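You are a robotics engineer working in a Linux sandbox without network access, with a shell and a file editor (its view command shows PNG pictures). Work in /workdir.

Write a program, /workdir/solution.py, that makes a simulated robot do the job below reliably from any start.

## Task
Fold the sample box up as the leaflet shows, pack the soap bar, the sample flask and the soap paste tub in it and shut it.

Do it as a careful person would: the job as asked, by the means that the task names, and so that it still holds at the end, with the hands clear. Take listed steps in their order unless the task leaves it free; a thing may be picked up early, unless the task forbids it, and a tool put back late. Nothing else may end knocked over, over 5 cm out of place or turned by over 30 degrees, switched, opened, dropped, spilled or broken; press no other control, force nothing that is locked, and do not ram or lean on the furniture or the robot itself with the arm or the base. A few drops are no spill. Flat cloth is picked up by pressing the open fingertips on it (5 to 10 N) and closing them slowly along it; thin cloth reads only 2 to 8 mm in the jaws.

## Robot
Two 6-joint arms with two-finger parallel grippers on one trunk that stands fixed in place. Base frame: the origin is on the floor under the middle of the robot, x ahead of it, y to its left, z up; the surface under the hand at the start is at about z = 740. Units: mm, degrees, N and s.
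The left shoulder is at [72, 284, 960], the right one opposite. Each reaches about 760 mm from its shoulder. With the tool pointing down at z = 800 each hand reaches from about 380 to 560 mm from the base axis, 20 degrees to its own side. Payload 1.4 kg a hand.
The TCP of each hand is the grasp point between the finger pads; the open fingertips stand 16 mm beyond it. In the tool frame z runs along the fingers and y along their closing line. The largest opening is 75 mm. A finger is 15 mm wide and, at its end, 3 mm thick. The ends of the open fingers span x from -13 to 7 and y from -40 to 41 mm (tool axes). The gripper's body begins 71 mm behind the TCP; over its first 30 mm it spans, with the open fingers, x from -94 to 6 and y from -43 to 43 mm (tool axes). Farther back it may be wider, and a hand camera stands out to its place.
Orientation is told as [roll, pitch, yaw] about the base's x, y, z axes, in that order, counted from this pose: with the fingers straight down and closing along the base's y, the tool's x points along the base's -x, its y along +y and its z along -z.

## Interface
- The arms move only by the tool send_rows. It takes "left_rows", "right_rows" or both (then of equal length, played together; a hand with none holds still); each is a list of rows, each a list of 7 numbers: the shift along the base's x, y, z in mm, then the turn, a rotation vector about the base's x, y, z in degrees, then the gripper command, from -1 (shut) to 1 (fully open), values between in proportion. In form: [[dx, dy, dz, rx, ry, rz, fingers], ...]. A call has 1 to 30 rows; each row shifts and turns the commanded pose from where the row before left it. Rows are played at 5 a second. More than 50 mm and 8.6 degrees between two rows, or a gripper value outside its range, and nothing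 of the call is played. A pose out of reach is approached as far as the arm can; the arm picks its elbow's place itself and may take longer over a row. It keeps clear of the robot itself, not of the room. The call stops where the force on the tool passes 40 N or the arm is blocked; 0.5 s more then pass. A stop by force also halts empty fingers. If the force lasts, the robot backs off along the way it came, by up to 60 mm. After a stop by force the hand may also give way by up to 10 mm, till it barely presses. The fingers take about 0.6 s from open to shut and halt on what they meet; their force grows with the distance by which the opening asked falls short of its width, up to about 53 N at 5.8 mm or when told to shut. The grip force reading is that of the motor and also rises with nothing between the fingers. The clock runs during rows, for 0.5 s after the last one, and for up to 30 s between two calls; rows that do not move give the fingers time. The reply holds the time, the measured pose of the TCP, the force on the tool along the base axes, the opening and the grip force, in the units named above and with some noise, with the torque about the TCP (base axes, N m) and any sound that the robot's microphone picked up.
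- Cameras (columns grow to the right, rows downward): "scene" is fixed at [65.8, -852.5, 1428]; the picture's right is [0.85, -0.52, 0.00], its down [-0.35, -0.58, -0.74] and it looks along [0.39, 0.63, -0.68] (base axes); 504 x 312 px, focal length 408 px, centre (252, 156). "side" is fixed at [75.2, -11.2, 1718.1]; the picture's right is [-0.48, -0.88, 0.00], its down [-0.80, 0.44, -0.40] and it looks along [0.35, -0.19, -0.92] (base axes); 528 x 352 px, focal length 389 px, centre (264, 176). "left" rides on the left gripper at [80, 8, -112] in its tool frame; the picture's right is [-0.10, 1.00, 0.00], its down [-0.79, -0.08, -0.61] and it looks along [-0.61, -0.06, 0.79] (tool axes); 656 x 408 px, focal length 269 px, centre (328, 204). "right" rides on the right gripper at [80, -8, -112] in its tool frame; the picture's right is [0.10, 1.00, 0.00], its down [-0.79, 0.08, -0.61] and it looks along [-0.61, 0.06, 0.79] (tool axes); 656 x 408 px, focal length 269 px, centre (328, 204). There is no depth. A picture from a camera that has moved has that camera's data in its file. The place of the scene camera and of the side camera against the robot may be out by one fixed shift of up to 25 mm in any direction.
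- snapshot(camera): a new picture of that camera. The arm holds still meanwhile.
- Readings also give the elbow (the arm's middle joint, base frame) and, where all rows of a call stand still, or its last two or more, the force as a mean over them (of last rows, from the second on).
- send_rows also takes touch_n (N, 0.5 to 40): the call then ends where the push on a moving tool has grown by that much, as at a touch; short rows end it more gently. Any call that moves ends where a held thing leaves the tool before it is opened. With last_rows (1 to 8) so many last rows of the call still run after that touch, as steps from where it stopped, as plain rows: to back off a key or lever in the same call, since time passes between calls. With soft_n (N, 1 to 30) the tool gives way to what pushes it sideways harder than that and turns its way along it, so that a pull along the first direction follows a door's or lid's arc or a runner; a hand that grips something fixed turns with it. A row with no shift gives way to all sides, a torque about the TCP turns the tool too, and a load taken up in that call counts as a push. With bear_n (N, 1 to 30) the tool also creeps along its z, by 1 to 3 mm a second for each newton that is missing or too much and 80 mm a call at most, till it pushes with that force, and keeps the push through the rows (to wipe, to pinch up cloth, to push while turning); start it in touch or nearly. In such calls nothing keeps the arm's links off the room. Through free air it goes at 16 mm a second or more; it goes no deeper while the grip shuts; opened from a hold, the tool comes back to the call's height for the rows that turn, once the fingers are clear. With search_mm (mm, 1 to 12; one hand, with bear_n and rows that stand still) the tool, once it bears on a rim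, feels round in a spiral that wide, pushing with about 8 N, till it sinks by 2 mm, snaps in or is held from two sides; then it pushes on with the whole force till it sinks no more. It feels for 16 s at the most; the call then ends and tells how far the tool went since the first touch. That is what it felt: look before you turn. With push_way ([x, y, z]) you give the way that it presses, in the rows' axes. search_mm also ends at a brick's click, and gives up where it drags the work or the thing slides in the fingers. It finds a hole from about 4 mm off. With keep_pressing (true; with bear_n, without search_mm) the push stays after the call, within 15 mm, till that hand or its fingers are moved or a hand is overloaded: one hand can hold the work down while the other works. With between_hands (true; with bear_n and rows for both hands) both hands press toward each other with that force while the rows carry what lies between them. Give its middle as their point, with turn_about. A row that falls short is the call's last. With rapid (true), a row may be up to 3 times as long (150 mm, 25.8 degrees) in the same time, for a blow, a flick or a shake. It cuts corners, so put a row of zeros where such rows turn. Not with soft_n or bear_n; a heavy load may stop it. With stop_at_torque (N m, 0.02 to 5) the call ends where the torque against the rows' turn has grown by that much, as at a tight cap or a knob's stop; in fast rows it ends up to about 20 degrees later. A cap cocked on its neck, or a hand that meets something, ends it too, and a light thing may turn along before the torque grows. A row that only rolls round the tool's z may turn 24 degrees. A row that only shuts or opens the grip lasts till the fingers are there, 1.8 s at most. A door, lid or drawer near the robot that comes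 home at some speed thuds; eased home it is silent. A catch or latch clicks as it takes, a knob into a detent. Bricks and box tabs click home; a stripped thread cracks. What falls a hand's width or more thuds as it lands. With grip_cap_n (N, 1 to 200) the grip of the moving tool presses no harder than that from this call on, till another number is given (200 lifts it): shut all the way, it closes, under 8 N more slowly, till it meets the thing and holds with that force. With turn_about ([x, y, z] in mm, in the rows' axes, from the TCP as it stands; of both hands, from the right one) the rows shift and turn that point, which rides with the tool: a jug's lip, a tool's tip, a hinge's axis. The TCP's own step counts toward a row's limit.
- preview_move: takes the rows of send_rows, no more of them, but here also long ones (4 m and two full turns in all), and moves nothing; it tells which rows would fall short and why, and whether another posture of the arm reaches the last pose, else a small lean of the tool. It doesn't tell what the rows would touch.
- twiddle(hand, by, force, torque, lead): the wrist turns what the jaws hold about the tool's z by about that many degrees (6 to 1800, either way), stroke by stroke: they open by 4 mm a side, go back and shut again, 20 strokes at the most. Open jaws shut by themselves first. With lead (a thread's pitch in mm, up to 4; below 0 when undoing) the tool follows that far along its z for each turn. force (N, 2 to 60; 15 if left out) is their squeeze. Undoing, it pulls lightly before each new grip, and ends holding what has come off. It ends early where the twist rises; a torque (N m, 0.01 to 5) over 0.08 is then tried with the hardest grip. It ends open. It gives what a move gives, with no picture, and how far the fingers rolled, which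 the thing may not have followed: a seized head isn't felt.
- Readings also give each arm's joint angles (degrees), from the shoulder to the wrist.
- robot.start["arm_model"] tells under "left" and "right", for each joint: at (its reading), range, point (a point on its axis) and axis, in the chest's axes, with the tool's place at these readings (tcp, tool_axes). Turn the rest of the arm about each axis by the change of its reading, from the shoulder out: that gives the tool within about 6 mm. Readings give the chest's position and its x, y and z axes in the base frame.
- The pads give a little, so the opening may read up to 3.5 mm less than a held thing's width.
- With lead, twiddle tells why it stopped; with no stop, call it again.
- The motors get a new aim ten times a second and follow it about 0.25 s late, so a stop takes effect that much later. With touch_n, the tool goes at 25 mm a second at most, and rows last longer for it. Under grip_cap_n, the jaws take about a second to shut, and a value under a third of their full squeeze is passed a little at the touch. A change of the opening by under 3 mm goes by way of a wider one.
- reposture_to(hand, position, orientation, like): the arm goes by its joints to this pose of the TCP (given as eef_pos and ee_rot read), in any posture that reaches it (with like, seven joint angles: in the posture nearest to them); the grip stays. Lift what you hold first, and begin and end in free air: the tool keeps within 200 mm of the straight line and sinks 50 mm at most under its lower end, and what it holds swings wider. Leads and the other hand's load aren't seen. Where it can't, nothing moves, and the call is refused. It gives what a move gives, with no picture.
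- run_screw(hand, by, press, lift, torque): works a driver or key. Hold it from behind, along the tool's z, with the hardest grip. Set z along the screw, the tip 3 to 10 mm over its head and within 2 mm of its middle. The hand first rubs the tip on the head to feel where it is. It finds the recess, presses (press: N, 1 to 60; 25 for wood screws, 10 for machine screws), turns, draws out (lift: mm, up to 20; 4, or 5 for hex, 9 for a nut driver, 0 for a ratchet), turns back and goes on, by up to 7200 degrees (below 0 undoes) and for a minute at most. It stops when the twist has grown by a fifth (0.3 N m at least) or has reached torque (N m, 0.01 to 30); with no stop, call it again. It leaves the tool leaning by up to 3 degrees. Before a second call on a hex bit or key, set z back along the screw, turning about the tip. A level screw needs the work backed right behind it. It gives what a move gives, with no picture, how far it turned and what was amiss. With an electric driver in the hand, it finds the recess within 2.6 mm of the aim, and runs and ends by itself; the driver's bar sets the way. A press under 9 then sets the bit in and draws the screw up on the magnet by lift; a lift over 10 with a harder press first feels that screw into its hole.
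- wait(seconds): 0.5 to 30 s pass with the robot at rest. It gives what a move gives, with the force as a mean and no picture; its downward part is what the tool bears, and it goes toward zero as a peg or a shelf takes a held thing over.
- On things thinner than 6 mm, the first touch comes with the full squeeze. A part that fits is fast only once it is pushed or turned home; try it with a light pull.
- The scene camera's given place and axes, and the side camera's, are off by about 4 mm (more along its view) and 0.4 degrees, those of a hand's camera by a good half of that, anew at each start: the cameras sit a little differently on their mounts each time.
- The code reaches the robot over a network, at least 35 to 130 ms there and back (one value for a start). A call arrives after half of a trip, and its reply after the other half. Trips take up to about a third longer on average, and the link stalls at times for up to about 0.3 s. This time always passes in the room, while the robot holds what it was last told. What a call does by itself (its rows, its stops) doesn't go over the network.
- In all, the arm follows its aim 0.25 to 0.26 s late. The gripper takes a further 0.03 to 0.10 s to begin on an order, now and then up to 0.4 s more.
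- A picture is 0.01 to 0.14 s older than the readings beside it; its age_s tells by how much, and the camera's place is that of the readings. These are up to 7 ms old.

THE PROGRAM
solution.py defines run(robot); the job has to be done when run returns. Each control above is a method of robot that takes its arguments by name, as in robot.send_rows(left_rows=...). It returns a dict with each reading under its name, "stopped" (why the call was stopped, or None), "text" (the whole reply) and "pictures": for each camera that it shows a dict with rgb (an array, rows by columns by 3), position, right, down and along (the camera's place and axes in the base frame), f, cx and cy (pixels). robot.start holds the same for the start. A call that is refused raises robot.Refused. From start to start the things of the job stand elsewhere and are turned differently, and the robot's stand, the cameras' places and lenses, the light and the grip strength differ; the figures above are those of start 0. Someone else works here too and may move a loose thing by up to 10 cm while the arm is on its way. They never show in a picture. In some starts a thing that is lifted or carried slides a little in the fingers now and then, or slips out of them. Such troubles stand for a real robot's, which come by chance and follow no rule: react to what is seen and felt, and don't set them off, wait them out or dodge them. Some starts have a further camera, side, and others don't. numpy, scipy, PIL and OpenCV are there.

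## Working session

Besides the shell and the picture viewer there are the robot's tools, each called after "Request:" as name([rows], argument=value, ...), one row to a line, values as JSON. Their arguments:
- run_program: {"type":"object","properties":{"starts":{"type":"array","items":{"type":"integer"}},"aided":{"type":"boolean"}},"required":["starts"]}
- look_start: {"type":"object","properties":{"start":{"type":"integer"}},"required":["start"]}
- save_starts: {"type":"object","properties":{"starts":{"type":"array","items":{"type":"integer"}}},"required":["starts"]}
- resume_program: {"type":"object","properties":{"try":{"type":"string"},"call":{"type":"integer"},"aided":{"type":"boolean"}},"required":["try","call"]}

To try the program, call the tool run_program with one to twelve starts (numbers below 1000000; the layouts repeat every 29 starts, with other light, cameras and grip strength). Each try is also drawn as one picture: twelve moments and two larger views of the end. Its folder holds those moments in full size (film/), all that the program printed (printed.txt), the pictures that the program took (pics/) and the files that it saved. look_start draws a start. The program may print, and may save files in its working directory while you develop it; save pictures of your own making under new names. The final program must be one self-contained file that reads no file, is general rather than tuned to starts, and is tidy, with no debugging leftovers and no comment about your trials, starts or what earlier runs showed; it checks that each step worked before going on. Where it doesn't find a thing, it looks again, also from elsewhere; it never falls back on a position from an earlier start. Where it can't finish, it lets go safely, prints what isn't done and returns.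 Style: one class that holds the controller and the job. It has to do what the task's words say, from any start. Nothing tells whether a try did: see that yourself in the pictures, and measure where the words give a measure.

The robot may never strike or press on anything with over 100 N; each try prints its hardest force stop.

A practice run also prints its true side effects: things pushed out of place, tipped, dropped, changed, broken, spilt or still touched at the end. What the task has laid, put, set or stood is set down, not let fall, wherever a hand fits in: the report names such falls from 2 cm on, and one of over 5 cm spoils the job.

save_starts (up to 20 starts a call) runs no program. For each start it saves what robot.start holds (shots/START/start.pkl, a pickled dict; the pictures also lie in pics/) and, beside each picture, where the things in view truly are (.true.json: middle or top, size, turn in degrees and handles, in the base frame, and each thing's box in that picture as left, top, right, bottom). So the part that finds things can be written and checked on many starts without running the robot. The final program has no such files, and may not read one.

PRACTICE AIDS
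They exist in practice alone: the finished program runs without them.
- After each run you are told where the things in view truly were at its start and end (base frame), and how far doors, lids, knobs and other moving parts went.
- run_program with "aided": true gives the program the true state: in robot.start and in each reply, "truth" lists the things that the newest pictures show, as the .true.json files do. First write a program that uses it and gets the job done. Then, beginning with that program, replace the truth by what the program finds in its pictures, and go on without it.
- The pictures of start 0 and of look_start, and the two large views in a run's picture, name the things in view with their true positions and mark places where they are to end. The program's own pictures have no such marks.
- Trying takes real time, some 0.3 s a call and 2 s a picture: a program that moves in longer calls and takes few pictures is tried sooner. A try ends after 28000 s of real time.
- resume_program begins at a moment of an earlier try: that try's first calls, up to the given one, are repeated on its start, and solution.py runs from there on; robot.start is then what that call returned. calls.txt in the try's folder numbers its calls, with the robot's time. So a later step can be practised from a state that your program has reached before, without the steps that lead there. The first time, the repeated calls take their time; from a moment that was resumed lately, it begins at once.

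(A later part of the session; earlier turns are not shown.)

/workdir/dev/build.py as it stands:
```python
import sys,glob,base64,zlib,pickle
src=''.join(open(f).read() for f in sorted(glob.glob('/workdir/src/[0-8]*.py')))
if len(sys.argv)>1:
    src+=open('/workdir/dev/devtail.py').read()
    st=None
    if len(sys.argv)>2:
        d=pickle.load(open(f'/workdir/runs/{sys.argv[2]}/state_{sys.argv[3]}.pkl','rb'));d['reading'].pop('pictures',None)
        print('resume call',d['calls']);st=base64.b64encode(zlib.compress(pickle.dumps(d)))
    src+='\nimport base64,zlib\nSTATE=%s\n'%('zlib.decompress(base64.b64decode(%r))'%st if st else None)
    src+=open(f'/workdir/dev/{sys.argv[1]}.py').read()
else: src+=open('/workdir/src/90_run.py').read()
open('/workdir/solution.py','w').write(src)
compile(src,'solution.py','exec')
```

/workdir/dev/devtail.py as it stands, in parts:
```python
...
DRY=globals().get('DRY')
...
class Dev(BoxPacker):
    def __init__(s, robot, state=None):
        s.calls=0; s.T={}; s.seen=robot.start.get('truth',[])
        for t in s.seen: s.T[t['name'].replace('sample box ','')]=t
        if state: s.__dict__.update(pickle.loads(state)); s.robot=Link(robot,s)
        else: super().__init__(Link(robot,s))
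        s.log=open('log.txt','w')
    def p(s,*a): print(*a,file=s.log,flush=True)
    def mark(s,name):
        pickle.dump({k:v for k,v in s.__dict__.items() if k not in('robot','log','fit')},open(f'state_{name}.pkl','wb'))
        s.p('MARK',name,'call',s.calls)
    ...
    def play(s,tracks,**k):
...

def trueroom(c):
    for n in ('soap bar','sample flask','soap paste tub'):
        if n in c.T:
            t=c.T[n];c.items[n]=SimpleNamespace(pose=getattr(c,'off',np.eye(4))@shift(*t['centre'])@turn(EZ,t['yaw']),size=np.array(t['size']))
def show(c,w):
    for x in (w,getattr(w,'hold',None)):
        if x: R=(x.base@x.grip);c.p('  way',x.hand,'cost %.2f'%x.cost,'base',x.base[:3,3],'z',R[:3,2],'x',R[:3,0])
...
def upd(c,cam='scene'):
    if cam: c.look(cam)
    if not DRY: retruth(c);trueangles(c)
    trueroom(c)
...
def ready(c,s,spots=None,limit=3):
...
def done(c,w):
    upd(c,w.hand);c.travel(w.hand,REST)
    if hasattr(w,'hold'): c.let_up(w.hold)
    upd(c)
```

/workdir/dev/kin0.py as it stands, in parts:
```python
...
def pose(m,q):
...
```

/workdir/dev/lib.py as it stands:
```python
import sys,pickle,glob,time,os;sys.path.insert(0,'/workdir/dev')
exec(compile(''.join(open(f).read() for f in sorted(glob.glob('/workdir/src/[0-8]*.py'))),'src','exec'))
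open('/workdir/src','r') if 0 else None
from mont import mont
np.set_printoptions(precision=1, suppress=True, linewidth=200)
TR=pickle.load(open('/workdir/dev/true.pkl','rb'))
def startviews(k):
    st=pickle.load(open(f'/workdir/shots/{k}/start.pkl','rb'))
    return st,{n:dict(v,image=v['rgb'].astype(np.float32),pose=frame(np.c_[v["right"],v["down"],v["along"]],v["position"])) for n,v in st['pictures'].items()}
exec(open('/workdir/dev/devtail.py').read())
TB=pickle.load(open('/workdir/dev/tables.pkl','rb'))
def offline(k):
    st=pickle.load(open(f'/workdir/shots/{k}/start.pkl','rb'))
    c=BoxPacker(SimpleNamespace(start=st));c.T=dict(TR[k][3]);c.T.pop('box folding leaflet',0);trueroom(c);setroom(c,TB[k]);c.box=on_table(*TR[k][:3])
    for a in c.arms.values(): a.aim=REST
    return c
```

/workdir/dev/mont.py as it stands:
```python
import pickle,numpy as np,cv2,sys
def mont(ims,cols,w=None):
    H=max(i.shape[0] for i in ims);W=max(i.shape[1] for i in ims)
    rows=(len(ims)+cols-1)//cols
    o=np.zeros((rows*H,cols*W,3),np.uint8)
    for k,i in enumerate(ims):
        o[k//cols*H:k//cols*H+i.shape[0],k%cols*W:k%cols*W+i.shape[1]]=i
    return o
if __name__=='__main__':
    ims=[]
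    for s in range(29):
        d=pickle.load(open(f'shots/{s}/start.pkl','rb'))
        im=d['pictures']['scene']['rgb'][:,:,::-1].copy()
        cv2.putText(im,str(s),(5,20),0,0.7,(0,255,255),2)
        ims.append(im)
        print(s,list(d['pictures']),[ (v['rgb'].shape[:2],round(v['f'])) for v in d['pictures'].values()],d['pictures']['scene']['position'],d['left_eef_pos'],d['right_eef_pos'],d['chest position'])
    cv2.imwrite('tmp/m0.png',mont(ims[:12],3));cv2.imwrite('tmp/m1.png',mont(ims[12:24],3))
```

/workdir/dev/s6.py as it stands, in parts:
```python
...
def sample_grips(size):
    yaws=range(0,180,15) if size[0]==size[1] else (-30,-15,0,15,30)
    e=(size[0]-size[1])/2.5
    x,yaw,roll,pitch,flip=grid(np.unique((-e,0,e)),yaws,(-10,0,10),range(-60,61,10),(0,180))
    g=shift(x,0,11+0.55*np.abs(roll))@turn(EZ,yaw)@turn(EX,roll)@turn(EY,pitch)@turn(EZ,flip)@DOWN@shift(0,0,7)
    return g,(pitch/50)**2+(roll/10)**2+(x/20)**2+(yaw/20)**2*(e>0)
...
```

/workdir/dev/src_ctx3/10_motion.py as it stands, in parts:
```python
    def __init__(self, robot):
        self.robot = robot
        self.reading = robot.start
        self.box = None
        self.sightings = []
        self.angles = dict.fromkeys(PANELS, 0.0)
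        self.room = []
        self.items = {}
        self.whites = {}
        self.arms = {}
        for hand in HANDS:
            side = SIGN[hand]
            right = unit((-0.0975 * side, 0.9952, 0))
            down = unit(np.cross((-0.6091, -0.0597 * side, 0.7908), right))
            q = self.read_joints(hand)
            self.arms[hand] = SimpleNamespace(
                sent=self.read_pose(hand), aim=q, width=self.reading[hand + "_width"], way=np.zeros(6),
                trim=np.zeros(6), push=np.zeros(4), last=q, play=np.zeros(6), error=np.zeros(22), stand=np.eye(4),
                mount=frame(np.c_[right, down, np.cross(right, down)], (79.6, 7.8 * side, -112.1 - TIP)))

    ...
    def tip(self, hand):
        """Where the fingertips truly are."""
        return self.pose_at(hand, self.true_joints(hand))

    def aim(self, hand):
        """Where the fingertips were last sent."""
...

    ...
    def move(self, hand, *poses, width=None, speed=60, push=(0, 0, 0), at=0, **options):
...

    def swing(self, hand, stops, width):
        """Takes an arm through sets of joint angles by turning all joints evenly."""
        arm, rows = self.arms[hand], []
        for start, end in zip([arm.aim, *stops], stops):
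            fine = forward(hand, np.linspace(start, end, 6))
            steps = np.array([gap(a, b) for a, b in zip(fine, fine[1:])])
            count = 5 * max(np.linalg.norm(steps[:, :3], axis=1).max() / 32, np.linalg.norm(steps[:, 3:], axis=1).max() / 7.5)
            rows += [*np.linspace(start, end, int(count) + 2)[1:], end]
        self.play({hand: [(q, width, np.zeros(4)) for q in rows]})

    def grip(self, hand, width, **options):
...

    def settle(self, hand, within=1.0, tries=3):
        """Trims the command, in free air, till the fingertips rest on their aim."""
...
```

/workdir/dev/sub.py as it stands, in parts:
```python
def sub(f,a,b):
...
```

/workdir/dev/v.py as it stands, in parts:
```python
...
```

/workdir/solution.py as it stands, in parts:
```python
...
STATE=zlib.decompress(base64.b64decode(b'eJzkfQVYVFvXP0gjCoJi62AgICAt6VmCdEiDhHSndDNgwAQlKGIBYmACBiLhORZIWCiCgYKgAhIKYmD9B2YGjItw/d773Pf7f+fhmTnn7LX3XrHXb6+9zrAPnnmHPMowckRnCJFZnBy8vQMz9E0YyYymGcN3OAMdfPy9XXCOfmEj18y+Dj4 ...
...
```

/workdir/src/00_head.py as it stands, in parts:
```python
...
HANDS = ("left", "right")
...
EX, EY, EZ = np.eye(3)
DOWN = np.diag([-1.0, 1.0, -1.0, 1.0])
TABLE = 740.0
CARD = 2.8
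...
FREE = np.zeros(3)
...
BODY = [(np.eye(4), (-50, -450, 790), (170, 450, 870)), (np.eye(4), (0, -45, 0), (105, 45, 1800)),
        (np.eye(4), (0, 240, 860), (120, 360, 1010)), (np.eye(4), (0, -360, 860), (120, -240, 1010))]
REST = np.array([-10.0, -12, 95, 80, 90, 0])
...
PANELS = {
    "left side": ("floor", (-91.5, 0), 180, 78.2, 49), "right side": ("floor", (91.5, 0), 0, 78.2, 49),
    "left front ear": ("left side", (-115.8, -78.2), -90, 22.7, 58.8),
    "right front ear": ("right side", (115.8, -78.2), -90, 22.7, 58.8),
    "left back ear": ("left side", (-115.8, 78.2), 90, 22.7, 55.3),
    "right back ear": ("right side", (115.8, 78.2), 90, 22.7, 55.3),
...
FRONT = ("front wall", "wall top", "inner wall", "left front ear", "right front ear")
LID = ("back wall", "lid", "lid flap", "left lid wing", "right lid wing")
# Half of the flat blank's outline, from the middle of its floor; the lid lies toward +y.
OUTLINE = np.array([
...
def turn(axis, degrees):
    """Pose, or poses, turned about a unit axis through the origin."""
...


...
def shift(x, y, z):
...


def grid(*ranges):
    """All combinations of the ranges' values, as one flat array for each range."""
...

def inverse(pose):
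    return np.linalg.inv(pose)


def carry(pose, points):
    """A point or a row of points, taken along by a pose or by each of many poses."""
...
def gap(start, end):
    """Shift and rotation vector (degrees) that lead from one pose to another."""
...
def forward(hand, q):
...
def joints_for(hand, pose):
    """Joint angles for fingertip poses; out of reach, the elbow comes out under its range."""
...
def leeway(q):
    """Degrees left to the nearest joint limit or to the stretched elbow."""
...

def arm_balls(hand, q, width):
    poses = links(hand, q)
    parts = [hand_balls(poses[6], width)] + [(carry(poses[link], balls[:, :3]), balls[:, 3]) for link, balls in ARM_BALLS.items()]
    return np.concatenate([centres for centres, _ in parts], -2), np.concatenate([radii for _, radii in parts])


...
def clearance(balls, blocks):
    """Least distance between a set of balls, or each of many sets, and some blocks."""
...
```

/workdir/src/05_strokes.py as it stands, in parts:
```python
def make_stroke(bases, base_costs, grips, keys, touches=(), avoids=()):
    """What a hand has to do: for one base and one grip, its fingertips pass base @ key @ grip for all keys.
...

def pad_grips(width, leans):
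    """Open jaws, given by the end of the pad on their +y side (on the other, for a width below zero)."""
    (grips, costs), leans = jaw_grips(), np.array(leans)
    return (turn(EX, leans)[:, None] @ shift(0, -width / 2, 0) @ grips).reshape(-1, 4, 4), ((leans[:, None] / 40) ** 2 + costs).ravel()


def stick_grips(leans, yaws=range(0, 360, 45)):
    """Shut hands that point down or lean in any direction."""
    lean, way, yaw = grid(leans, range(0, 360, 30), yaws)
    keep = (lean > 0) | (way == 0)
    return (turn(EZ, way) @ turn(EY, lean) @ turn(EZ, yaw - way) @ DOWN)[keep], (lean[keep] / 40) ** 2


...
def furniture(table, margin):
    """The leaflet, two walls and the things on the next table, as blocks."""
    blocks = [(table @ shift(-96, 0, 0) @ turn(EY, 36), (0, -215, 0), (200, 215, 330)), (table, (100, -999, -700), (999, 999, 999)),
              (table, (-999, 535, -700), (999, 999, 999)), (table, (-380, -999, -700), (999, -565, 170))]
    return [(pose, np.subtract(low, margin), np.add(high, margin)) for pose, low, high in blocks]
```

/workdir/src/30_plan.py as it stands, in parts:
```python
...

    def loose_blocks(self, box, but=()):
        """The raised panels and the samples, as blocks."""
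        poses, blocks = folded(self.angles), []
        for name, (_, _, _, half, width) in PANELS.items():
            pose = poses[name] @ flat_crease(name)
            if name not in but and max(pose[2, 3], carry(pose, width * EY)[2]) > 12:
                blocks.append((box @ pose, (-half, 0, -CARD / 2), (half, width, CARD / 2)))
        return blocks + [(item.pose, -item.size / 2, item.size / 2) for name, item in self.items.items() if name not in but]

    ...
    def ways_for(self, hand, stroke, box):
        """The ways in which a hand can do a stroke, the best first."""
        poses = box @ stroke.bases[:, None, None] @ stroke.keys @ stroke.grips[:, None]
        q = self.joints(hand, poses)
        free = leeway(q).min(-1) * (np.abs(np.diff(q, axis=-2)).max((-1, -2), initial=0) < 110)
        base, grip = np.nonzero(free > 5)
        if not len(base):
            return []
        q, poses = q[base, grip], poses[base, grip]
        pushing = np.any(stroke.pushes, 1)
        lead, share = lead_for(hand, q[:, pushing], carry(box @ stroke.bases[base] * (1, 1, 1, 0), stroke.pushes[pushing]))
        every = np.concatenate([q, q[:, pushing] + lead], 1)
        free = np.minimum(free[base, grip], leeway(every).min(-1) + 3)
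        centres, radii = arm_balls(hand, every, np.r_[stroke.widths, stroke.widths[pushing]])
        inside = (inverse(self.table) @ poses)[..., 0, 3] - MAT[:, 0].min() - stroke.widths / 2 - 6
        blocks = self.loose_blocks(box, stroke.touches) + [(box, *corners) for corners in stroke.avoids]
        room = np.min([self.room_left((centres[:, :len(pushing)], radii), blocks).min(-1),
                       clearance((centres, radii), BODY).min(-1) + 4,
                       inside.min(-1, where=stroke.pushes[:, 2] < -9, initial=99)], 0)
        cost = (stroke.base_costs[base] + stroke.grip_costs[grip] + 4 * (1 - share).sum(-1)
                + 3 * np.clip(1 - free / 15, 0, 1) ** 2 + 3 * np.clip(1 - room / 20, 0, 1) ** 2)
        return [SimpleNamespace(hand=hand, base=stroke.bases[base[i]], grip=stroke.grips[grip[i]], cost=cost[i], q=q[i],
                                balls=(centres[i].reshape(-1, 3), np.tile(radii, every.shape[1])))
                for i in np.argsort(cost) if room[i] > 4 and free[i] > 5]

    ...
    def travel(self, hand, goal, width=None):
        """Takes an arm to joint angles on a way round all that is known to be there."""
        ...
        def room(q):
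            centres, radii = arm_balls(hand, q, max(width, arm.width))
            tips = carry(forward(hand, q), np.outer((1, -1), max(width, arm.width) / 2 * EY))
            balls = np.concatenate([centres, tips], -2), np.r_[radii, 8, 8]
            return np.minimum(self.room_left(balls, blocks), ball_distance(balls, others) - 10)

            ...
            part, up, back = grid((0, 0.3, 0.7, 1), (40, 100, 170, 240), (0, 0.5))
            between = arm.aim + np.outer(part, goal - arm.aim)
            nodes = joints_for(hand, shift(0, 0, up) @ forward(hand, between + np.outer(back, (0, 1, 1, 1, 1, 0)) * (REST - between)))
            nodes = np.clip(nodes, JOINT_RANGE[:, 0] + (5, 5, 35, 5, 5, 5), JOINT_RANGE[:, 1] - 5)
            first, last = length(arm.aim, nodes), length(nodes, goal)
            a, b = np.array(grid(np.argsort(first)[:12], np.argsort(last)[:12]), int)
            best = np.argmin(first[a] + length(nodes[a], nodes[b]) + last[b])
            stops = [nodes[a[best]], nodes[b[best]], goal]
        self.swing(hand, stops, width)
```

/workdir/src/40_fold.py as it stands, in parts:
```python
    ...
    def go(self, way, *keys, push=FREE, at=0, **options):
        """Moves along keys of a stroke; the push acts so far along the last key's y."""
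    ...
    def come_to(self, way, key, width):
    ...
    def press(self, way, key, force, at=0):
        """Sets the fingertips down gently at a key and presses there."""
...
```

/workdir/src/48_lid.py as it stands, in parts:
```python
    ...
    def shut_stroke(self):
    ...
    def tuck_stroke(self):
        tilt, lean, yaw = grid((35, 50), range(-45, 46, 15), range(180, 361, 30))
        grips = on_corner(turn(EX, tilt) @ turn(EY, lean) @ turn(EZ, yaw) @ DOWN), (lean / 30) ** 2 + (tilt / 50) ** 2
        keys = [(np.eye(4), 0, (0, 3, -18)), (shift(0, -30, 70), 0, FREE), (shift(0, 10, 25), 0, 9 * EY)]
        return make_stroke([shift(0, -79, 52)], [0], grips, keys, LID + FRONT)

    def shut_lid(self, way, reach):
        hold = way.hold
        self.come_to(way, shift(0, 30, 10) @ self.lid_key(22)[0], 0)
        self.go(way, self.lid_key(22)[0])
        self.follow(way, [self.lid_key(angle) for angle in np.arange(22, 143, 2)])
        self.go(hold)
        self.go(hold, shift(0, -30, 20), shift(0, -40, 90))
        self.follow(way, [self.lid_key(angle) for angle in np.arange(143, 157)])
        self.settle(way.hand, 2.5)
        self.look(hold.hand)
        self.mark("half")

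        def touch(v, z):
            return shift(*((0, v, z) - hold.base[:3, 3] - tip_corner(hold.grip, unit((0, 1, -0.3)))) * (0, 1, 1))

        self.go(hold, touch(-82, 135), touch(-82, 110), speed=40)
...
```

View /workdir/tmp/m.png

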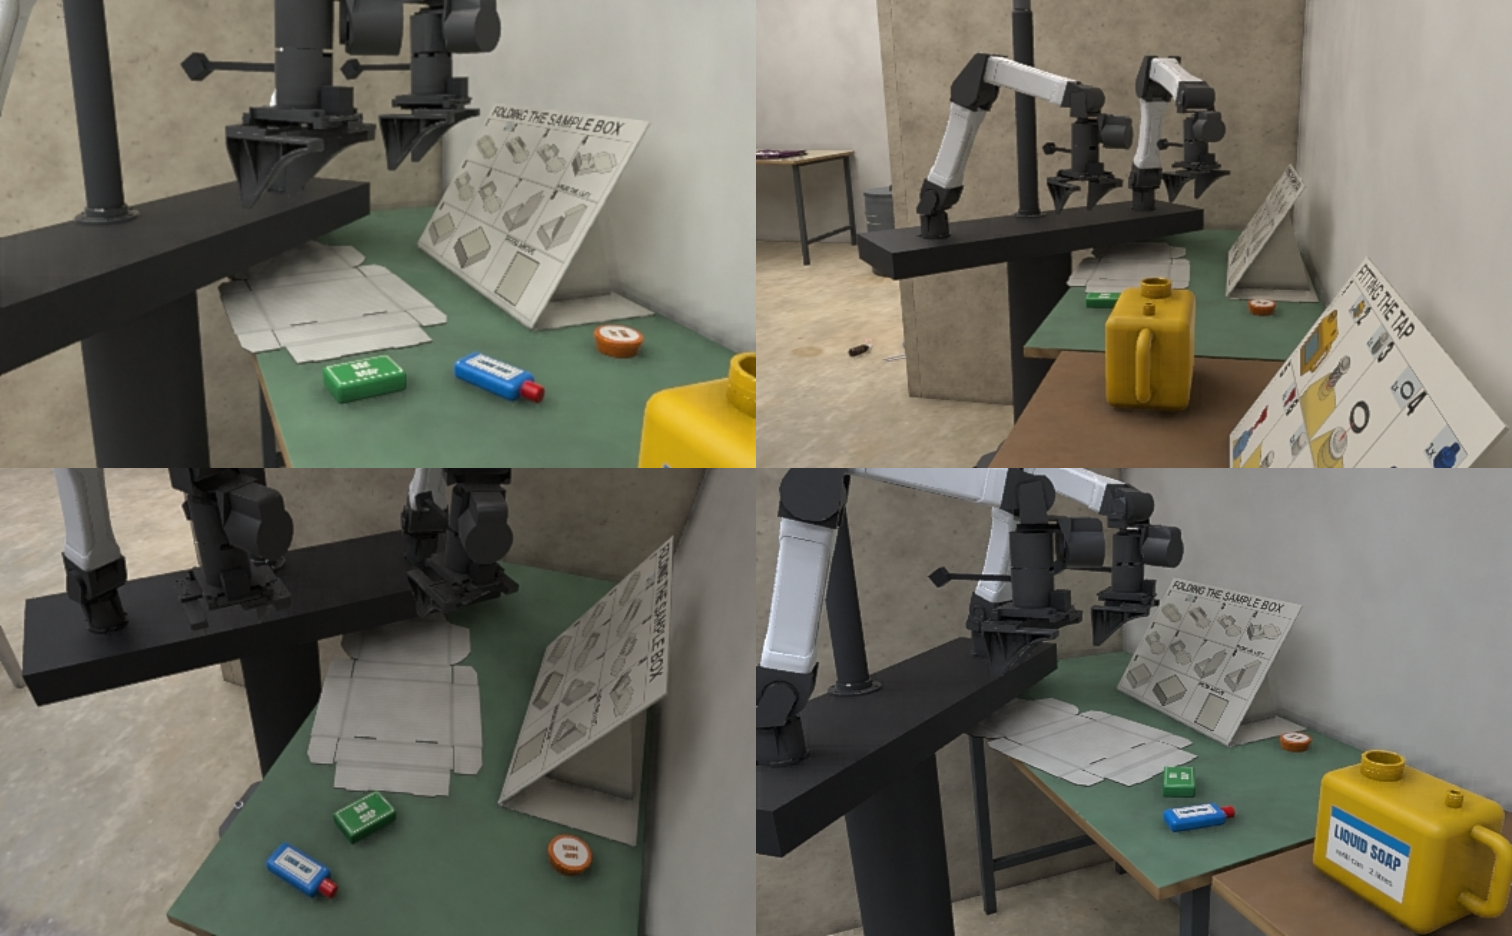

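```bash
cd /workdir; cat > tmp/a.py <<'E'
exec(open('/workdir/dev/lib.py').read())
print(TR[25][3].get('box folding leaflet'))
for k in (8,25):
    c=offline(k);it=c.items['soap paste tub']
    yaw,roll,pitch,dx=grid(range(0,360,5),range(-20,21,5),range(0,61,5),(-8,0,8))
    g=it.pose@shift(0,0,0.55*np.abs(roll))@turn(EZ,yaw)@shift(dx,0,0)@turn(EX,roll)@turn(EY,pitch)@DOWN@shift(0,0,7)
    for thick in (200,4):
      blk=[(c.table@shift(-96,0,0)@turn(EY,36),(0,-210,0),(thick,210,330))]
      q=joints_for('left',g);b=arm_balls('left',q,72);r=clearance(b,blk);z=(b[0][...,2]-b[1]).min(-1)-TABLE
      for R in (0,10,20):
        ok=(leeway(q)>5)&(z>3)&(np.abs(roll)<=R);i=np.argmax(np.where(ok,r,-99));print(k,thick,R,ok.sum(),round(r[i]),yaw[i],roll[i],pitch[i],dx[i],q[i])
E
python3 tmp/a.py
```

```text
{'name': 'box folding leaflet', 'centre': [509.0, 385.0, 873.0], 'size': [420.0, 193.0, 265.0], 'yaw': -45.0, 'tilt': 0, 'foot_top_z': [740.0, 1005.0], 'box': [323, 23, 656, 408]}
8 200 0 0 -19 0.0 -20.0 0.0 -8.0 [ 17.   83.1  19.4  62.3 103.2 130.2]
8 200 10 14 -1 110.0 10.0 35.0 8.0 [  28.    78.3   42.1   39.   120.5 -109.5]
8 200 20 188 3 120.0 20.0 30.0 8.0 [ 27.5  76.2  44.2  35.8 117.2 -97.9]
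8 4 0 0 -14 0.0 -20.0 0.0 -8.0 [ 17.   83.1  19.4  62.3 103.2 130.2]
8 4 10 14 -1 110.0 10.0 35.0 8.0 [  28.    78.3   42.1   39.   120.5 -109.5]
8 4 20 188 3 120.0 20.0 30.0 8.0 [ 27.5  76.2  44.2  35.8 117.2 -97.9]
25 200 0 0 27 0.0 -20.0 0.0 -8.0 [  13.   132.9  -80.7  146.9   96.1 -107. ]
25 200 10 0 27 0.0 -20.0 0.0 -8.0 [  13.   132.9  -80.7  146.9   96.1 -107. ]
25 200 20 5 -21 355.0 20.0 30.0 8.0 [  18.4   79.9   37.1   34.9  112.8 -107.9]
25 4 0 0 27 0.0 -20.0 0.0 -8.0 [  13.   132.9  -80.7  146.9   96.1 -107. ]
25 4 10 0 27 0.0 -20.0 0.0 -8.0 [  13.   132.9  -80.7  146.9   96.1 -107. ]
25 4 20 5 -6 355.0 20.0 30.0 8.0 [  18.4   79.9   37.1   34.9  112.8 -107.9]
```

```bash
cd /workdir; sed -i 's/range(0,61,5)/range(-60,41,5)/' tmp/a.py; python3 tmp/a.py
```

```text
{'name': 'box folding leaflet', 'centre': [509.0, 385.0, 873.0], 'size': [420.0, 193.0, 265.0], 'yaw': -45.0, 'tilt': 0, 'foot_top_z': [740.0, 1005.0], 'box': [323, 23, 656, 408]}
8 200 0 201 9 230.0 0.0 -35.0 8.0 [15.8 75.5 39.  30.6 90.5  0.7]
8 200 10 1083 15 230.0 10.0 -35.0 8.0 [ 18.8  75.9  37.5  31.7 100.4  -2.6]
8 200 20 2418 20 230.0 20.0 -35.0 8.0 [ 21.6  77.5  34.6  32.9 110.2  -6.1]
8 4 0 201 14 235.0 0.0 -35.0 8.0 [16.3 75.7 38.5 31.  93.6  5.2]
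8 4 10 1083 16 230.0 10.0 -35.0 8.0 [ 18.8  75.9  37.5  31.7 100.4  -2.6]
8 4 20 2418 23 230.0 20.0 -35.0 8.0 [ 21.6  77.5  34.6  32.9 110.2  -6.1]
25 200 0 94 -18 120.0 0.0 -45.0 8.0 [ 9.5 74.9 45.3 15.2 96.   6. ]
25 200 10 509 -11 115.0 10.0 -45.0 8.0 [ 11.4  75.   44.4  15.8 100.9  -3.2]
25 200 20 1084 -5 115.0 20.0 -45.0 8.0 [ 14.   76.4  41.9  16.6 109.8  -8.6]
25 4 0 94 1 135.0 0.0 -45.0 8.0 [ 11.6  78.7  36.8  22.4 107.8  18.7]
25 4 10 509 4 125.0 5.0 -45.0 8.0 [ 11.5  77.2  39.7  19.7 104.4   7.7]
25 4 20 1084 4 125.0 5.0 -45.0 8.0 [ 11.5  77.2  39.7  19.7 104.4   7.7]
```

```bash
cd /workdir; cat dev/sub.py; cat > src/47_pack.py <<'E'
    # ---- packing

    def sample_ways(self, name, grips, first, second):
        """Ways to hold a sample at one of the second places with a grip that also serves at one of the first."""
        keys = [(shift(0, 0, height), SAMPLES[name][0][1] + 16, FREE) for height in (35, 0)]
        ways = []
        for hand in HANDS:
            firsts = self.ways_for(hand, make_stroke(*first, grips, keys, (name,)), self.box)[:24]
            if firsts:
                shared = np.array([way.grip for way in firsts]), np.array([way.cost for way in firsts])
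                ways += self.ways_for(hand, make_stroke(*second, shared, keys, (name,)), self.box)
        return sorted(ways, key=lambda way: way.cost)

    def lying(self, name):
        """Where a sample's underside is, in the box."""
        return inverse(self.box) @ self.items[name] @ shift(0, 0, -SAMPLES[name][0][2] / 2)

    def free_places(self, name):
        """Places on the mat where a sample can be put down clear of all else."""
        x, y, yaw = grid(range(-380, -150, 55), range(-440, 441, 55), range(0, 360, 45))
        places = self.table @ shift(x, y, 0) @ turn(EZ, yaw)
        blocks = BODY + self.room + self.loose_blocks(self.box, (name,), -9)
        places = places[clearance((carry(places, [(-30, 0, 0), (30, 0, 0)]), 28), blocks) > 20]
        return inverse(self.box) @ places, np.linalg.norm((places - self.items[name])[:, :3, 3], axis=1) / 400

    def plan_transfer(self, name):
        """The way to put a sample into its place in the box, or else first somewhere better on the mat."""
        size, place = SAMPLES[name]
        here, slots = ([self.lying(name)], [0]), shift(*place, CARD) @ turn(EZ, np.arange(0, 360, 180 if size[0] > size[1] else 15))
        slots = slots, np.zeros(len(slots))
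        ways = self.sample_ways(name, sample_grips(size, False), here, slots)
        if not ways or ways[0].cost > 3.5:
            stops = self.sample_ways(name, sample_grips(size, False), slots, self.free_places(name))
            stops = list({way.base.tobytes(): way for way in stops[::-1] if not ways or way.cost < ways[0].cost - 1}.values())
            if stops:
                stops = [way.base for way in stops], [way.cost for way in stops]
                ways = self.sample_ways(name, sample_grips(size, True), here, stops) or ways
        return ways[0] if ways else None

    def transfer(self, name, put):
        """Takes a sample to where a way puts it; tells whether it got there in the fingers."""
        hand, (length, width, height) = put.hand, SAMPLES[name][0]
        pick = SimpleNamespace(hand=hand, base=self.lying(name), grip=put.grip)

        def held():
            return self.reading[hand + "_width"] > 15

        self.come_to(pick, shift(0, 0, 35), width + 20)
        self.go(pick, shift(0, 0, 25))
        self.settle(hand, 2)
        self.go(pick, np.eye(4), speed=30)
        self.settle(hand, 3, 1)
        self.grip(hand, 0, grip_cap_n=40)
        del self.items[name]
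        self.arms[hand].load = carry(inverse(put.grip), [(end * (length - width) / 2, 0, height) for end in (-1, 1)])
        if held() and self.go(pick, shift(0, 0, 20)):
            self.come_to(put, shift(0, 0, 65 if put.base[2, 3] > 1 else 20), 0)
        if held():
            self.settle(hand, 2)
            self.go(put, shift(0, 0, 10), speed=40)
        if held():
            self.settle(hand, 2)
            self.go(put, np.eye(4), push=-4 * EZ, speed=12)
        arrived, self.arms[hand].load = held(), np.zeros((0, 3))
        self.items[name] = self.tip(hand) @ inverse(put.grip) @ shift(0, 0, height / 2)
        self.go(put)
        self.grip(hand, self.reading[hand + "_width"] + 11, grip_cap_n=200)
        self.move(hand, shift(0, 0, 55) @ self.aim(hand))
        return arrived

E
cat > tmp/e.py <<'E'
exec(open('dev/sub.py').read())
sub('00','# Half of the flat','''# Each sample: its size and its place in the box.
SAMPLES = {"sample flask": ((100, 42, 21), (-8, 40)), "soap bar": ((78, 50, 22), (-30, -22)),
           "soap paste tub": ((55, 55, 21), (44, -20))}
# Half of the flat''')
s=open('src/05_strokes.py').read();a=s.index('def pad_grips');b=s.index('def stick_grips')
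open('src/05_strokes.py','w').write(s[:a]+'''def sample_grips(size, askew):
    """Jaws across a sample, from the middle of its underside; askew, also off its middle and off its axes."""
    spare = (size[0] - size[1]) / 2.5
    yaws = range(0, 180, 15) if not spare else (-30, -15, 0, 15, 30) if askew else (0,)
    x, yaw, roll, pitch, flip = grid(np.unique((-spare * askew, 0, spare * askew)), yaws, (-10, 0, 10), range(-50, 51, 10), (0, 180))
    grips = shift(x, 0, 12 + 0.55 * np.abs(roll)) @ turn(EZ, yaw) @ turn(EX, roll) @ turn(EY, pitch) @ turn(EZ, flip) @ DOWN
    return grips @ shift(0, 0, 7), (pitch / 45) ** 2 + (roll / 9) ** 2 + (x / 20) ** 2 + (yaw / 20) ** 2 * (spare > 0)


'''+s[b:])
sub('05','''    blocks = [(table @ shift(-96, 0, 0) @ turn(EY, 36), (0, -215, 0), (200, 215, 330)), (table, (100, -999, -700), (999, 999, 999)),
              (table, (-999''','''    board = table @ shift(-96, 0, 0) @ turn(EY, 36)
    blocks = [(board, (0, -212, 0), (20, 212, 330)), (board, (0, -170, 0), (200, 170, 330)), (table, (100, -999, -700), (999, 999, 999)),
              (table, (-999''')
sub('10','stand=np.eye(4),','stand=np.eye(4), load=np.zeros((0, 3)),')
sub('30','def loose_blocks(self, box, but=()):','def loose_blocks(self, box, but=(), over=12):')
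sub('30','[2]) > 12:','[2]) > over:')
sub('30','''        return blocks + [(item.pose, -item.size / 2, item.size / 2) for name, item in self.items.items() if name not in but]''',
'''        return blocks + [(pose, *np.outer((-0.5, 0.5), SAMPLES[name][0])) for name, pose in self.items.items() if name not in but]''')
sub('30','''                       clearance((centres, radii), BODY).min(-1) + 4,''','''                       clearance((centres, radii), BODY).min(-1) + 4,
                       clearance(tip_balls(poses, stroke.widths), self.loose_blocks(box, (*PANELS, *stroke.touches))).min(-1) * 2 + 8,''')
sub('30','''            centres, radii = arm_balls(hand, q, max(width, arm.width))
            tips = carry(forward(hand, q), np.outer((1, -1), max(width, arm.width) / 2 * EY))
            balls = np.concatenate([centres, tips], -2), np.r_[radii, 8, 8]
''','''            tip, opening = forward(hand, q), max(width, arm.width, self.reading[hand + "_width"])
            (centres, radii), (ends, sizes) = arm_balls(hand, q, opening), tip_balls(tip, opening)
            balls = np.concatenate([centres, ends, carry(tip, arm.load)], -2), np.r_[radii, sizes + 4, np.full(len(arm.load), 22)]
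''')
sub('30','        self.swing(hand, stops, width)','        return self.swing(hand, stops, width)')
sub('10','        self.play({hand: [(q, width, np.zeros(4)) for q in rows]})','        return self.play({hand: [(q, width, np.zeros(4)) for q in rows]})')
sub('00','def arm_balls(','''def tip_balls(tip, width):
    """Balls that cover the ends of the fingers."""
    ends = [carry(tip @ shift(0, side * (width / 2 + 1), 0), [(2, 0, -4), (-5, 0, -6), (2, 0, -16), (-14, 0, -16)]) for side in (1, -1)]
    return np.concatenate(ends, -2), np.full(8, 4)


def arm_balls(''')
s=open('dev/devtail.py').read()
s=s.replace("c.items[n]=SimpleNamespace(pose=getattr(c,'off',np.eye(4))@shift(*t['centre'])@turn(EZ,t['yaw']),size=np.array(t['size']))","c.items[n]=getattr(c,'off',np.eye(4))@shift(*t['centre'])@turn(EZ,t['yaw'])")
s=s.replace("        s.log=open('log.txt','w')","        s.log=open('log.txt','w')\n        for a in s.arms.values(): a.__dict__.setdefault('load',np.zeros((0,3)))")
s=s.replace("    trueroom(c)\ndef mv","    if not (DRY and hasattr(c,'packing')): trueroom(c)\ndef mv")
open('dev/devtail.py','w').write(s)
E
python3 tmp/e.py
cat > dev/h7.py <<'E'
def run(robot):
    c=Dev(robot,STATE);upd(c);c.packing=1
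    for n in SAMPLES:
      for i in range(3):
        t=time.time();w=c.plan_transfer(n);show(c,w);c.p('=t',time.time()-t)
        ok=c.transfer(n,w);c.p('=ok',ok);upd(c,w.hand);c.p('=at',n,gap(np.eye(4),c.lying(n)),c.T[n]['tilt'])
        c.travel(w.hand,REST);upd(c)
        if (ok or DRY) and w.base[2,3]>1: break
    c.mark('packed')
E
python3 dev/build.py h7 078_start18 ajar; python3 dev/dry.py 18; grep -E "way|^=" tmp/dry/log.txt
```

```text
def sub(f,a,b):
    f='/workdir/'+(f if '/' in f else __import__('glob').glob('src/'+f+'*',root_dir='/workdir')[0])
    s=open(f).read();assert s.count(a)==1,(f,s.count(a),a);open(f,'w').write(s.replace(a,b))
resume call 435
dry ok 12s
  way right cost 2.29 base [   1.1 -165.2    0. ] z [ 0.6  0.1 -0.8] x [-0.7 -0.2 -0.6]
=t 0.7589592933654785
=ok False
=at sample flask [ 104.1 -414.    22.7   -0.4   -1.8  -11.8] 0
  way right cost 2.17 base [   1.1 -165.2    0. ] z [ 0.6  0.1 -0.8] x [-0.7 -0.2 -0.6]
=t 0.7293024063110352
=ok False
=at sample flask [ 112.1 -412.    46.3   -0.8   -3.7  -10.6] 0
  way right cost 2.22 base [   1.1 -165.2    0. ] z [ 0.6  0.1 -0.8] x [-0.7 -0.2 -0.6]
=t 0.7197046279907227
=ok False
=at sample flask [ 119.3 -409.5   70.2   -1.3   -5.6   -9.4] 0
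  way right cost 1.55 base [-30.  -22.    2.8] z [ 0.3  0.  -0.9] x [-0.9  0.  -0.3]
=t 0.027769088745117188
=ok False
=at soap bar [  16.9 -309.    18.9    0.3   -2.2  -81.4] 0
  way right cost 2.55 base [ -52.5 -177.5    0. ] z [ 0.3  0.5 -0.8] x [-0.4 -0.6 -0.6]
=t 3.7155210971832275
=ok False
=at soap paste tub [ 146.7 -286.5   23.3   -0.8   -1.7   27.4] 0
  way right cost 1.96 base [ -52.5 -177.5    0. ] z [ 0.6  0.1 -0.8] x [-0.7 -0.2 -0.6]
=t 3.7318742275238037
=ok False
=at soap paste tub [ 153.6 -285.6   47.4   -1.6   -3.5   26.8] 0
  way right cost 3.23 base [ 44.  -20.    2.8] z [ 0.3  0.6 -0.8] x [-0.1 -0.8 -0.6]
=t 0.08462834358215332
=ok False
=at soap paste tub [ 160.3 -281.4   71.6   -2.3   -5.3   28. ] 0
```

Request:
resume_program(try="078_start18", call=435, aided=true)

```text
start 18: the program ran to its end; ended at 1287 s after 101 calls; force stops 0; side effects: none; picture: runs/079_start18/film.png
truly, at the start (base frame, mm): sample box middle [424.0, 93.0, 741.0], turned 34.0 degrees; soap bar middle [553.0, -139.0, 751.0], turned -49.0 degrees; sample box inside top [423.0, 94.0, 743.0], turned 34.0 degrees; sample flask middle [683.0, -185.0, 750.0], turned 19.0 degrees; soap paste tub middle [652.0, -53.0, 750.0], turned 60.0 degrees; sample box left back ear middle [269.0, 117.0, 741.0], turned to 0.0 degrees (shut 90.0, open 0.0); sample box back wall middle [365.0, 181.0, 741.0], turned to -0.0 degrees (shut 90.0, open 0.0); sample box left side middle [328.0, 29.0, 741.0], turned to 0.0 degrees (shut 90.0, open 0.0); sample box left lid wing middle [220.0, 209.0, 741.0], turned to 0.0 degrees (shut 90.0, open 0.0); sample box left front ear middle [388.0, -61.0, 741.0], turned to -0.0 degrees (shut 90.0, open 0.0);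 sample box lid middle [309.0, 265.0, 741.0], turned to 0.0 degrees (shut 90.0, open 0.0); sample box front wall middle [483.0, 5.0, 741.0], turned to -0.0 degrees (shut 90.0, open 0.0); sample box right back ear middle [462.0, 245.0, 741.0], turned to 0.0 degrees (shut 90.0, open 0.0); sample box right side middle [521.0, 157.0, 741.0], turned to 0.0 degrees (shut 90.0, open 0.0); sample box wall top middle [499.0, -19.0, 741.0], turned to -0.0 degrees (shut 90.0, open 0.0); sample box right lid wing middle [396.0, 327.0, 741.0], turned to 0.0 degrees (shut 90.0, open 0.0)
truly, at the end (base frame, mm): sample box middle [383.0, 117.0, 741.0], turned 32.0 degrees; soap bar middle [366.0, 79.0, 754.0], turned 32.0 degrees; sample box inside top [382.0, 118.0, 743.0], turned 32.0 degrees; sample flask middle [351.0, 148.0, 753.0], turned -148.0 degrees; soap paste tub middle [427.0, 124.0, 753.0], turned -88.0 degrees; sample box lid flap middle [241.0, 342.0, 848.0], turned to 59.3 degrees (shut 90.0, open 0.0); sample box right lid wing middle [355.0, 324.0, 814.0], turned to 90.2 degrees (shut 90.0, open 0.0); sample box lid middle [278.0, 282.0, 796.0], turned to -0.4 degrees (shut 90.0, open 0.0); sample box left lid wing middle [210.0, 232.0, 814.0], turned to 98.3 degrees (shut 90.0, open 0.0); sample box right back ear middle [395.0, 218.0, 766.0], turned to 87.8 degrees (shut 90.0, open 0.0); sample box back wall middle [327.0, 205.0, 752.0], turned to 25.7 degrees (shut 90.0, open 0.0); sample box left back ear middle [286.0, 149.0, 766.0], turned to 88.3 degrees (shut 90.0, open 0.0); box folding leaflet middle [584.0, 322.0, 873.0], turned -45.0 degrees; sample box right side middle [460.0, 166.0, 766.0], turned to 89.2 degrees (shut 90.0, open 0.0); sample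 box left side middle [305.0, 68.0, 766.0], turned to 89.2 degrees (shut 90.0, open 0.0); sample box wall top middle [424.0, 50.0, 791.0], turned to 89.9 degrees (shut 90.0, open 0.0)
truly, parts that move: sample box left back ear turns from 90 (shut) to 0 (open) degrees: 0 at the start, 0 to 88.6 on the way, 88.3 at the end; sample box back wall turns from 90 (shut) to 0 (open) degrees: -0 at the start, -1 to 60.7 on the way, 25.7 at the end; sample box left side turns from 90 (shut) to 0 (open) degrees: 0 at the start, 0 to 89.2 on the way, 89.2 at the end; sample box left lid wing turns from 90 (shut) to 0 (open) degrees: 0 at the start, 0 to 164.3 on the way, 98.3 at the end; sample box left front ear turns from 90 (shut) to 0 (open) degrees: -0 at the start, -0 to 89.6 on the way, 89.6 at the end; sample box lid turns from 90 (shut) to 0 (open) degrees: 0 at the start, -0.4 to 5.3 on the way, -0.4 at the end; sample box front wall turns from 90 (shut) to 0 (open) degrees: -0 at the start, -0 to 89.4 on the way, 89.4 at the end; sample box right back ear turns from 90 (shut) to 0 (open) degrees: 0 at the start, 0 to 88 on the way, 87.8 at the end
```

```bash
cd /workdir; dev/k | cut -c1-150
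```

```text
=t 0.6802933216094971
=ok True
=at sample flask [0.4 -165.4 -0.5 0. 0. 12.] 0
=t 0.02843952178955078
=ok True
=at sample flask [-9.9 42.7 2.5 -0. -0. -180.] 0
=t 0.022668838500976562
=ok True
=at soap bar [-34.6 -23.2 3. 0. 0. -0.] 0
=t 3.510226011276245
=ok True
=at soap paste tub [-54.1 -177.2 -0.5 0. 0. 58.] 0
=t 0.1860029697418213
=ok True
=at soap paste tub [41. -17.4 2.5 -0. -0. -120.] 0
MARK packed call 536
```

```bash
cd /workdir; cat > tmp/e.py <<'E'
exec(open('dev/sub.py').read())
sub('48','''        keys = [(np.eye(4), 0, (0, 3, -18)), (shift(0, -30, 70), 0, FREE), (shift(0, 10, 25), 0, 9 * EY)]
        return make_stroke([shift(0, -79, 52)], [0], grips, keys, LID + FRONT)''','''        keys = [(ON_SOAP, 0, -14 * EZ), (shift(0, -30, 70), 0, FREE), (shift(0, 10, 25), 0, 9 * EY)]
        return make_stroke([shift(0, -79, 52)], [0], grips, keys, LID + FRONT + tuple(SAMPLES), [((-90, -58, 150), (90, 90, 210))])''')
sub('48','''        hold = way.hold
''','''        hold = way.hold
        self.come_to(hold, shift(0, 0, 45) @ ON_SOAP, 0)
        self.press(hold, ON_SOAP, 14)
''')
sub('48','np.arange(22, 143, 2)','np.arange(22, 133, 2)')
sub('48','np.arange(143, 157)','np.arange(133, 157)')
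sub('48','self.go(hold, shift(0, -30, 20), shift(0, -40, 90))','self.go(hold, shift(-25, 10, 12), shift(0, -40, 30), shift(0, -50, 90))')
sub('00','def inverse(','ON_SOAP = shift(-25, 43, -27)\n\n\ndef inverse(')
E
python3 tmp/e.py
cat > dev/h8.py <<'E'
def run(robot):
    c=Dev(robot,STATE);upd(c)
    s,h=c.shut_stroke(),c.tuck_stroke();hd=c.hold_down;c.hold_down=lambda h:0
    c.w=w=ready(c,s,h,5);del c.hold_down;c.shut_lid(w,0);c.travel(w.hold.hand,REST);del w.hold;done(c,w);c.mark('shut')
    for i in range(3): c.robot.wait(seconds=30);upd(c)
E
python3 dev/build.py h8 079_start18 packed; python3 dev/dry.py 18; grep -E "way|^=" tmp/dry/log.txt
```

```text
resume call 536
                   clearance(tip_balls(poses, stroke.widths), self.loose_blocks(box, (*PANELS, *stroke.touches))).min(-1) * 2 + 8,
                   inside.min(-1, where=stroke.pushes[:, 2] < -9, initial=99)], 0)
    return _wrapreduction(a, np.minimum, 'min', axis, None, out,
                          keepdims=keepdims, initial=initial, where=where)
    return ufunc.reduce(obj, axis, dtype, out, **passkwargs)
           ~~~~~~~~~~~~^^^^^^^^^^^^^^^^^^^^^^^^^^^^^^^^^^^^^
ValueError: setting an array element with a sequence. The requested array has an inhomogeneous shape after 1 dimensions. The detected shape was (4,) + inhomogeneous part.
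```

```bash
cd /workdir; cat > tmp/e.py <<'E'
exec(open('dev/sub.py').read())
sub('30','self.loose_blocks(box, (*PANELS, *stroke.touches)))','self.room + self.loose_blocks(box, (*PANELS, *stroke.touches)))')
E
python3 tmp/e.py;python3 dev/build.py h8 079_start18 packed; python3 dev/dry.py 18; grep -E "way|^=" tmp/dry/log.txt
```

```text
resume call 536
dry ok 2s
  way left cost 2.19 base [ 0.  81.5  1.4] z [-0.3  0.  -1. ] x [-1.   0.   0.3]
  way right cost 1.27 base [  0. -79.  52.] z [ 0.3  0.7 -0.6] x [-0.8  0.5  0.2]
=back 28.0111851041427
```

Request:
resume_program(try="079_start18", call=536, aided=true)

```text
start 18: the program ran to its end; ended at 1486 s after 49 calls; force stops 0; side effects: none; picture: runs/080_start18/film.png
truly, at the start (base frame, mm): sample box middle [424.0, 93.0, 741.0], turned 34.0 degrees; soap bar middle [553.0, -139.0, 751.0], turned -49.0 degrees; sample box inside top [423.0, 94.0, 743.0], turned 34.0 degrees; sample flask middle [683.0, -185.0, 750.0], turned 19.0 degrees; soap paste tub middle [652.0, -53.0, 750.0], turned 60.0 degrees; sample box left back ear middle [269.0, 117.0, 741.0], turned to 0.0 degrees (shut 90.0, open 0.0); sample box back wall middle [365.0, 181.0, 741.0], turned to -0.0 degrees (shut 90.0, open 0.0); sample box left side middle [328.0, 29.0, 741.0], turned to 0.0 degrees (shut 90.0, open 0.0); sample box left lid wing middle [220.0, 209.0, 741.0], turned to 0.0 degrees (shut 90.0, open 0.0); sample box left front ear middle [388.0, -61.0, 741.0], turned to -0.0 degrees (shut 90.0, open 0.0); sample box lid middle [309.0, 265.0, 741.0], turned to 0.0 degrees (shut 90.0, open 0.0); sample box front wall middle [483.0, 5.0, 741.0], turned to -0.0 degrees (shut 90.0, open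 0.0); sample box right back ear middle [462.0, 245.0, 741.0], turned to 0.0 degrees (shut 90.0, open 0.0); sample box right side middle [521.0, 157.0, 741.0], turned to 0.0 degrees (shut 90.0, open 0.0); sample box wall top middle [499.0, -19.0, 741.0], turned to -0.0 degrees (shut 90.0, open 0.0); sample box right lid wing middle [396.0, 327.0, 741.0], turned to 0.0 degrees (shut 90.0, open 0.0)
truly, at the end (base frame, mm): sample box middle [380.0, 108.0, 741.0], turned 26.0 degrees; soap bar middle [360.0, 72.0, 754.0], turned 26.0 degrees; sample box inside top [379.0, 109.0, 743.0], turned 26.0 degrees; sample flask middle [351.0, 142.0, 753.0], turned -154.0 degrees; soap paste tub middle [425.0, 110.0, 753.0], turned -94.0 degrees; sample box lid flap middle [333.0, 204.0, 941.0], turned to 64.2 degrees (shut 90.0, open 0.0); sample box lid middle [328.0, 215.0, 855.0], turned to 36.5 degrees (shut 90.0, open 0.0); sample box right lid wing middle [414.0, 236.0, 860.0], turned to 90.0 degrees (shut 90.0, open 0.0); sample box left lid wing middle [260.0, 161.0, 860.0], turned to 98.1 degrees (shut 90.0, open 0.0); sample box back wall middle [337.0, 195.0, 760.0], turned to 49.4 degrees (shut 90.0, open 0.0); sample box right back ear middle [403.0, 207.0, 766.0], turned to 88.7 degrees (shut 90.0, open 0.0); sample box left back ear middle [288.0, 150.0, 766.0], turned to 89.0 degrees (shut 90.0, open 0.0); box folding leaflet middle [584.0, 322.0, 873.0], turned -45.0 degrees; sample box right side middle [462.0, 148.0, 766.0], turned to 89.6 degrees (shut 90.0, open 0.0); sample box left side middle [297.0, 67.0, 766.0], turned to 89.6 degrees (shut 90.0, open 0.0); sample box wall top middle [414.0, 37.0, 790.0], turned to 92.6 degrees (shut 90.0, open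 0.0)
truly, parts that move: sample box left back ear turns from 90 (shut) to 0 (open) degrees: 0 at the start, 0 to 90 on the way, 89 at the end; sample box back wall turns from 90 (shut) to 0 (open) degrees: -0 at the start, -0 to 90.5 on the way, 49.4 at the end; sample box left side turns from 90 (shut) to 0 (open) degrees: 0 at the start, 0 to 89.6 on the way, 89.6 at the end; sample box left lid wing turns from 90 (shut) to 0 (open) degrees: 0 at the start, 0 to 98.3 on the way, 98.1 at the end; sample box left front ear turns from 90 (shut) to 0 (open) degrees: -0 at the start, -0 to 90.1 on the way, 89.6 at the end; sample box lid turns from 90 (shut) to 0 (open) degrees: 0 at the start, -0.4 to 72.1 on the way, 36.5 at the end; sample box front wall turns from 90 (shut) to 0 (open) degrees: -0 at the start, -0 to 90.1 on the way, 89.4 at the end; sample box right back ear turns from 90 (shut) to 0 (open) degrees: 0 at the start, 0 to 90 on the way, 88.7 at the end
```

```bash
cd /workdir; dev/l | cut -c1-130; python3 dev/v.py - 537-999
```

```text
/workdir/runs/080_start18
537 look scene 
 way left cost 2.19 base [0. 81.5 1.4] z [-0.3 0. -1.] x [-1. 0. 0.3]
 way right cost 1.27 base [0. -79. 52.] z [0.3 0.7 -0.6] x [-0.8 0.5 0.2]
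538 1291.7 R aim[-28 -32 74] e[-1.2 1.5 -2.1] F[-5 0 2] w0.2 g43 
539 1293.8 R aim[-28 -32 35] e[1.5 5.1 12.7] F[-3 -1 5] w0.2 g43 
540 1294.8 R aim[-28 -32 35] e[1.8 4.3 12.2] F[-1 0 7] w0.2 g43 
541 1295.8 R aim[-28 -32 35] e[1.5 3.9 11.3] F[-2 1 9] w0.2 g43 
542 1297.6 R aim[-28 -32 29] e[1.5 4.1 16.9] F[-5 0 12] w0.2 g43 fw=90
543 1298.8 R aim[-28 -32 29] e[0.2 3.7 13.6] F[-8 1 25] w0.2 g43 
544 1302.9 L aim[0 286 46] e[-5.9 2.7 -2.1] F[0 0 2] w0.0 g43 iw=87 wt=92
545 1304.1 L aim[0 256 36] e[-5.2 3.2 -0.7] F[0 3 2] w0.0 g43 Ls=90 Rs=90 flap=63
547 1316.6 L aim[0 20 124] e[0.4 -2. 1.8] F[-3 3 1] w0.0 g43 Lbe=90 bw=91 flap=59 iw=86 lid=42 wt=93
548 1318.0 R aim[-28 -32 29] e[1.5 5. 15.5] F[-4 0 10] w0.2 g43 
549 1321.6 R aim[-3 -125 146] e[1.5 -0.1 -2.6] F[0 1 -2] w0.2 g43 Rbe=90 box(384 117 741 y32 t0) fw=89
550 1327.1 L aim[0 -2 91] e[1.6 -0.2 -0.5] F[-2 3 2] w0.0 g44 lid=65
551 look right 
MARK half call 551
552 1329.6 R aim[-3 -86 106] e[-2. 3.6 0.4] F[0 -1 1] w0.2 g43 lid=66
553 1330.6 R aim[-3 -86 106] e[0.1 2.1 -1.1] F[-6 2 1] w0.2 g43 
554 1331.7 R aim[-3 -86 106] e[0.7 -0.7 -1.1] F[-7 3 0] w0.2 g43 
555 1333.5 R aim[-3 -86 86] e[0.2 -1.1 0.3] F[0 0 2] w0.2 g43 flap=63 lid=68
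556 1337.3 L aim[0 93 23] e[-4. 3.4 -1.6] F[1 1 2] w0.0 g44 
557 1338.7 L aim[0 87 9] e[-1. 2.5 -1.4] F[-2 3 2] w0.0 g43 
558 1340.7 L aim[0 87 3] e[0.8 1.1 -1.5] F[1 3 5] w0.0 g43 lid=69
559 1342.4 L aim[0 87 3] e[1.4 2.4 -4.3] F[0 4 21] w0.0 g43 
560 look right 
MARK backed call 560
=back 3.4997164773325298
561 1346.1 R aim[-3 -66 76] e[-7.7 13.3 -0.1] F[0 -4 3] w0.2 g43 Lbe=89 Rbe=89 box(378 118 741 y29 t0) bw=85 flap=116 lid=72
562 look right flap=117
563 1347.7 R aim[-3 -69 68] e[-9. 15.8 -4.6] F[-2 0 1] w0.2 g43 box(379 109 741 y26 t0) bw=70 lid=42
564 1349.1 R aim[-3 -69 60] e[-7.2 15.3 -1.9] F[1 -1 2] w0.2 g43 
565 1350.5 R aim[-3 -69 52] e[-8.3 15.4 -2.7] F[0 -1 2] w0.2 g43 
566 1352.3 R aim[-3 -78 60] e[-0.8 -0.2 -2.6] F[-1 1 -3] w0.2 g43 
567 look right 
MARK tucked call 567
568 1354.7 R aim[-3 -50 106] e[-2.3 3.7 -2.4] F[7 -1 -1] w0.2 g43 flap=65
569 1358.0 R aim[-3 -50 56] e[-5.3 -1. -8.3] F[-2 0 6] w0.2 g43 fw=90
570 1359.0 R aim[-3 -50 56] e[-5.8 -1.5 -11.1] F[-4 1 15] w0.2 g43 
572 1380.8 R aim[-3 -50 56] e[-2.6 -0.6 -7.5] F[-1 -1 2] w0.2 g44 fw=89 iw=87
573 1382.8 R aim[-3 -50 96] e[0.8 -0.4 -7.6] F[-1 0 -2] w0.2 g43 flap=64
574 1384.4 L aim[0 87 3] e[0.6 1. -1.8] F[1 5 6] w0.0 g43 
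575 1386.4 L aim[0 112 73] e[-0.4 0. -1.1] F[0 0 -3] w0.0 g43 box(380 108 741 y26 t0) bw=52 lid=35
576 1390.7 R aim[-323 -340 314] e[2.1 0.5 1.2] F[3 -1 2] w0.2 g43 
577 look left 
578 1393.6 L aim[33 240 309] e[-0.7 1.2 1.1] F[0 -1 -2] w0.0 g43 bw=49 lid=37
579 look scene 
MARK shut call 579
581 look scene 
583 look scene 
585 look scene 
```

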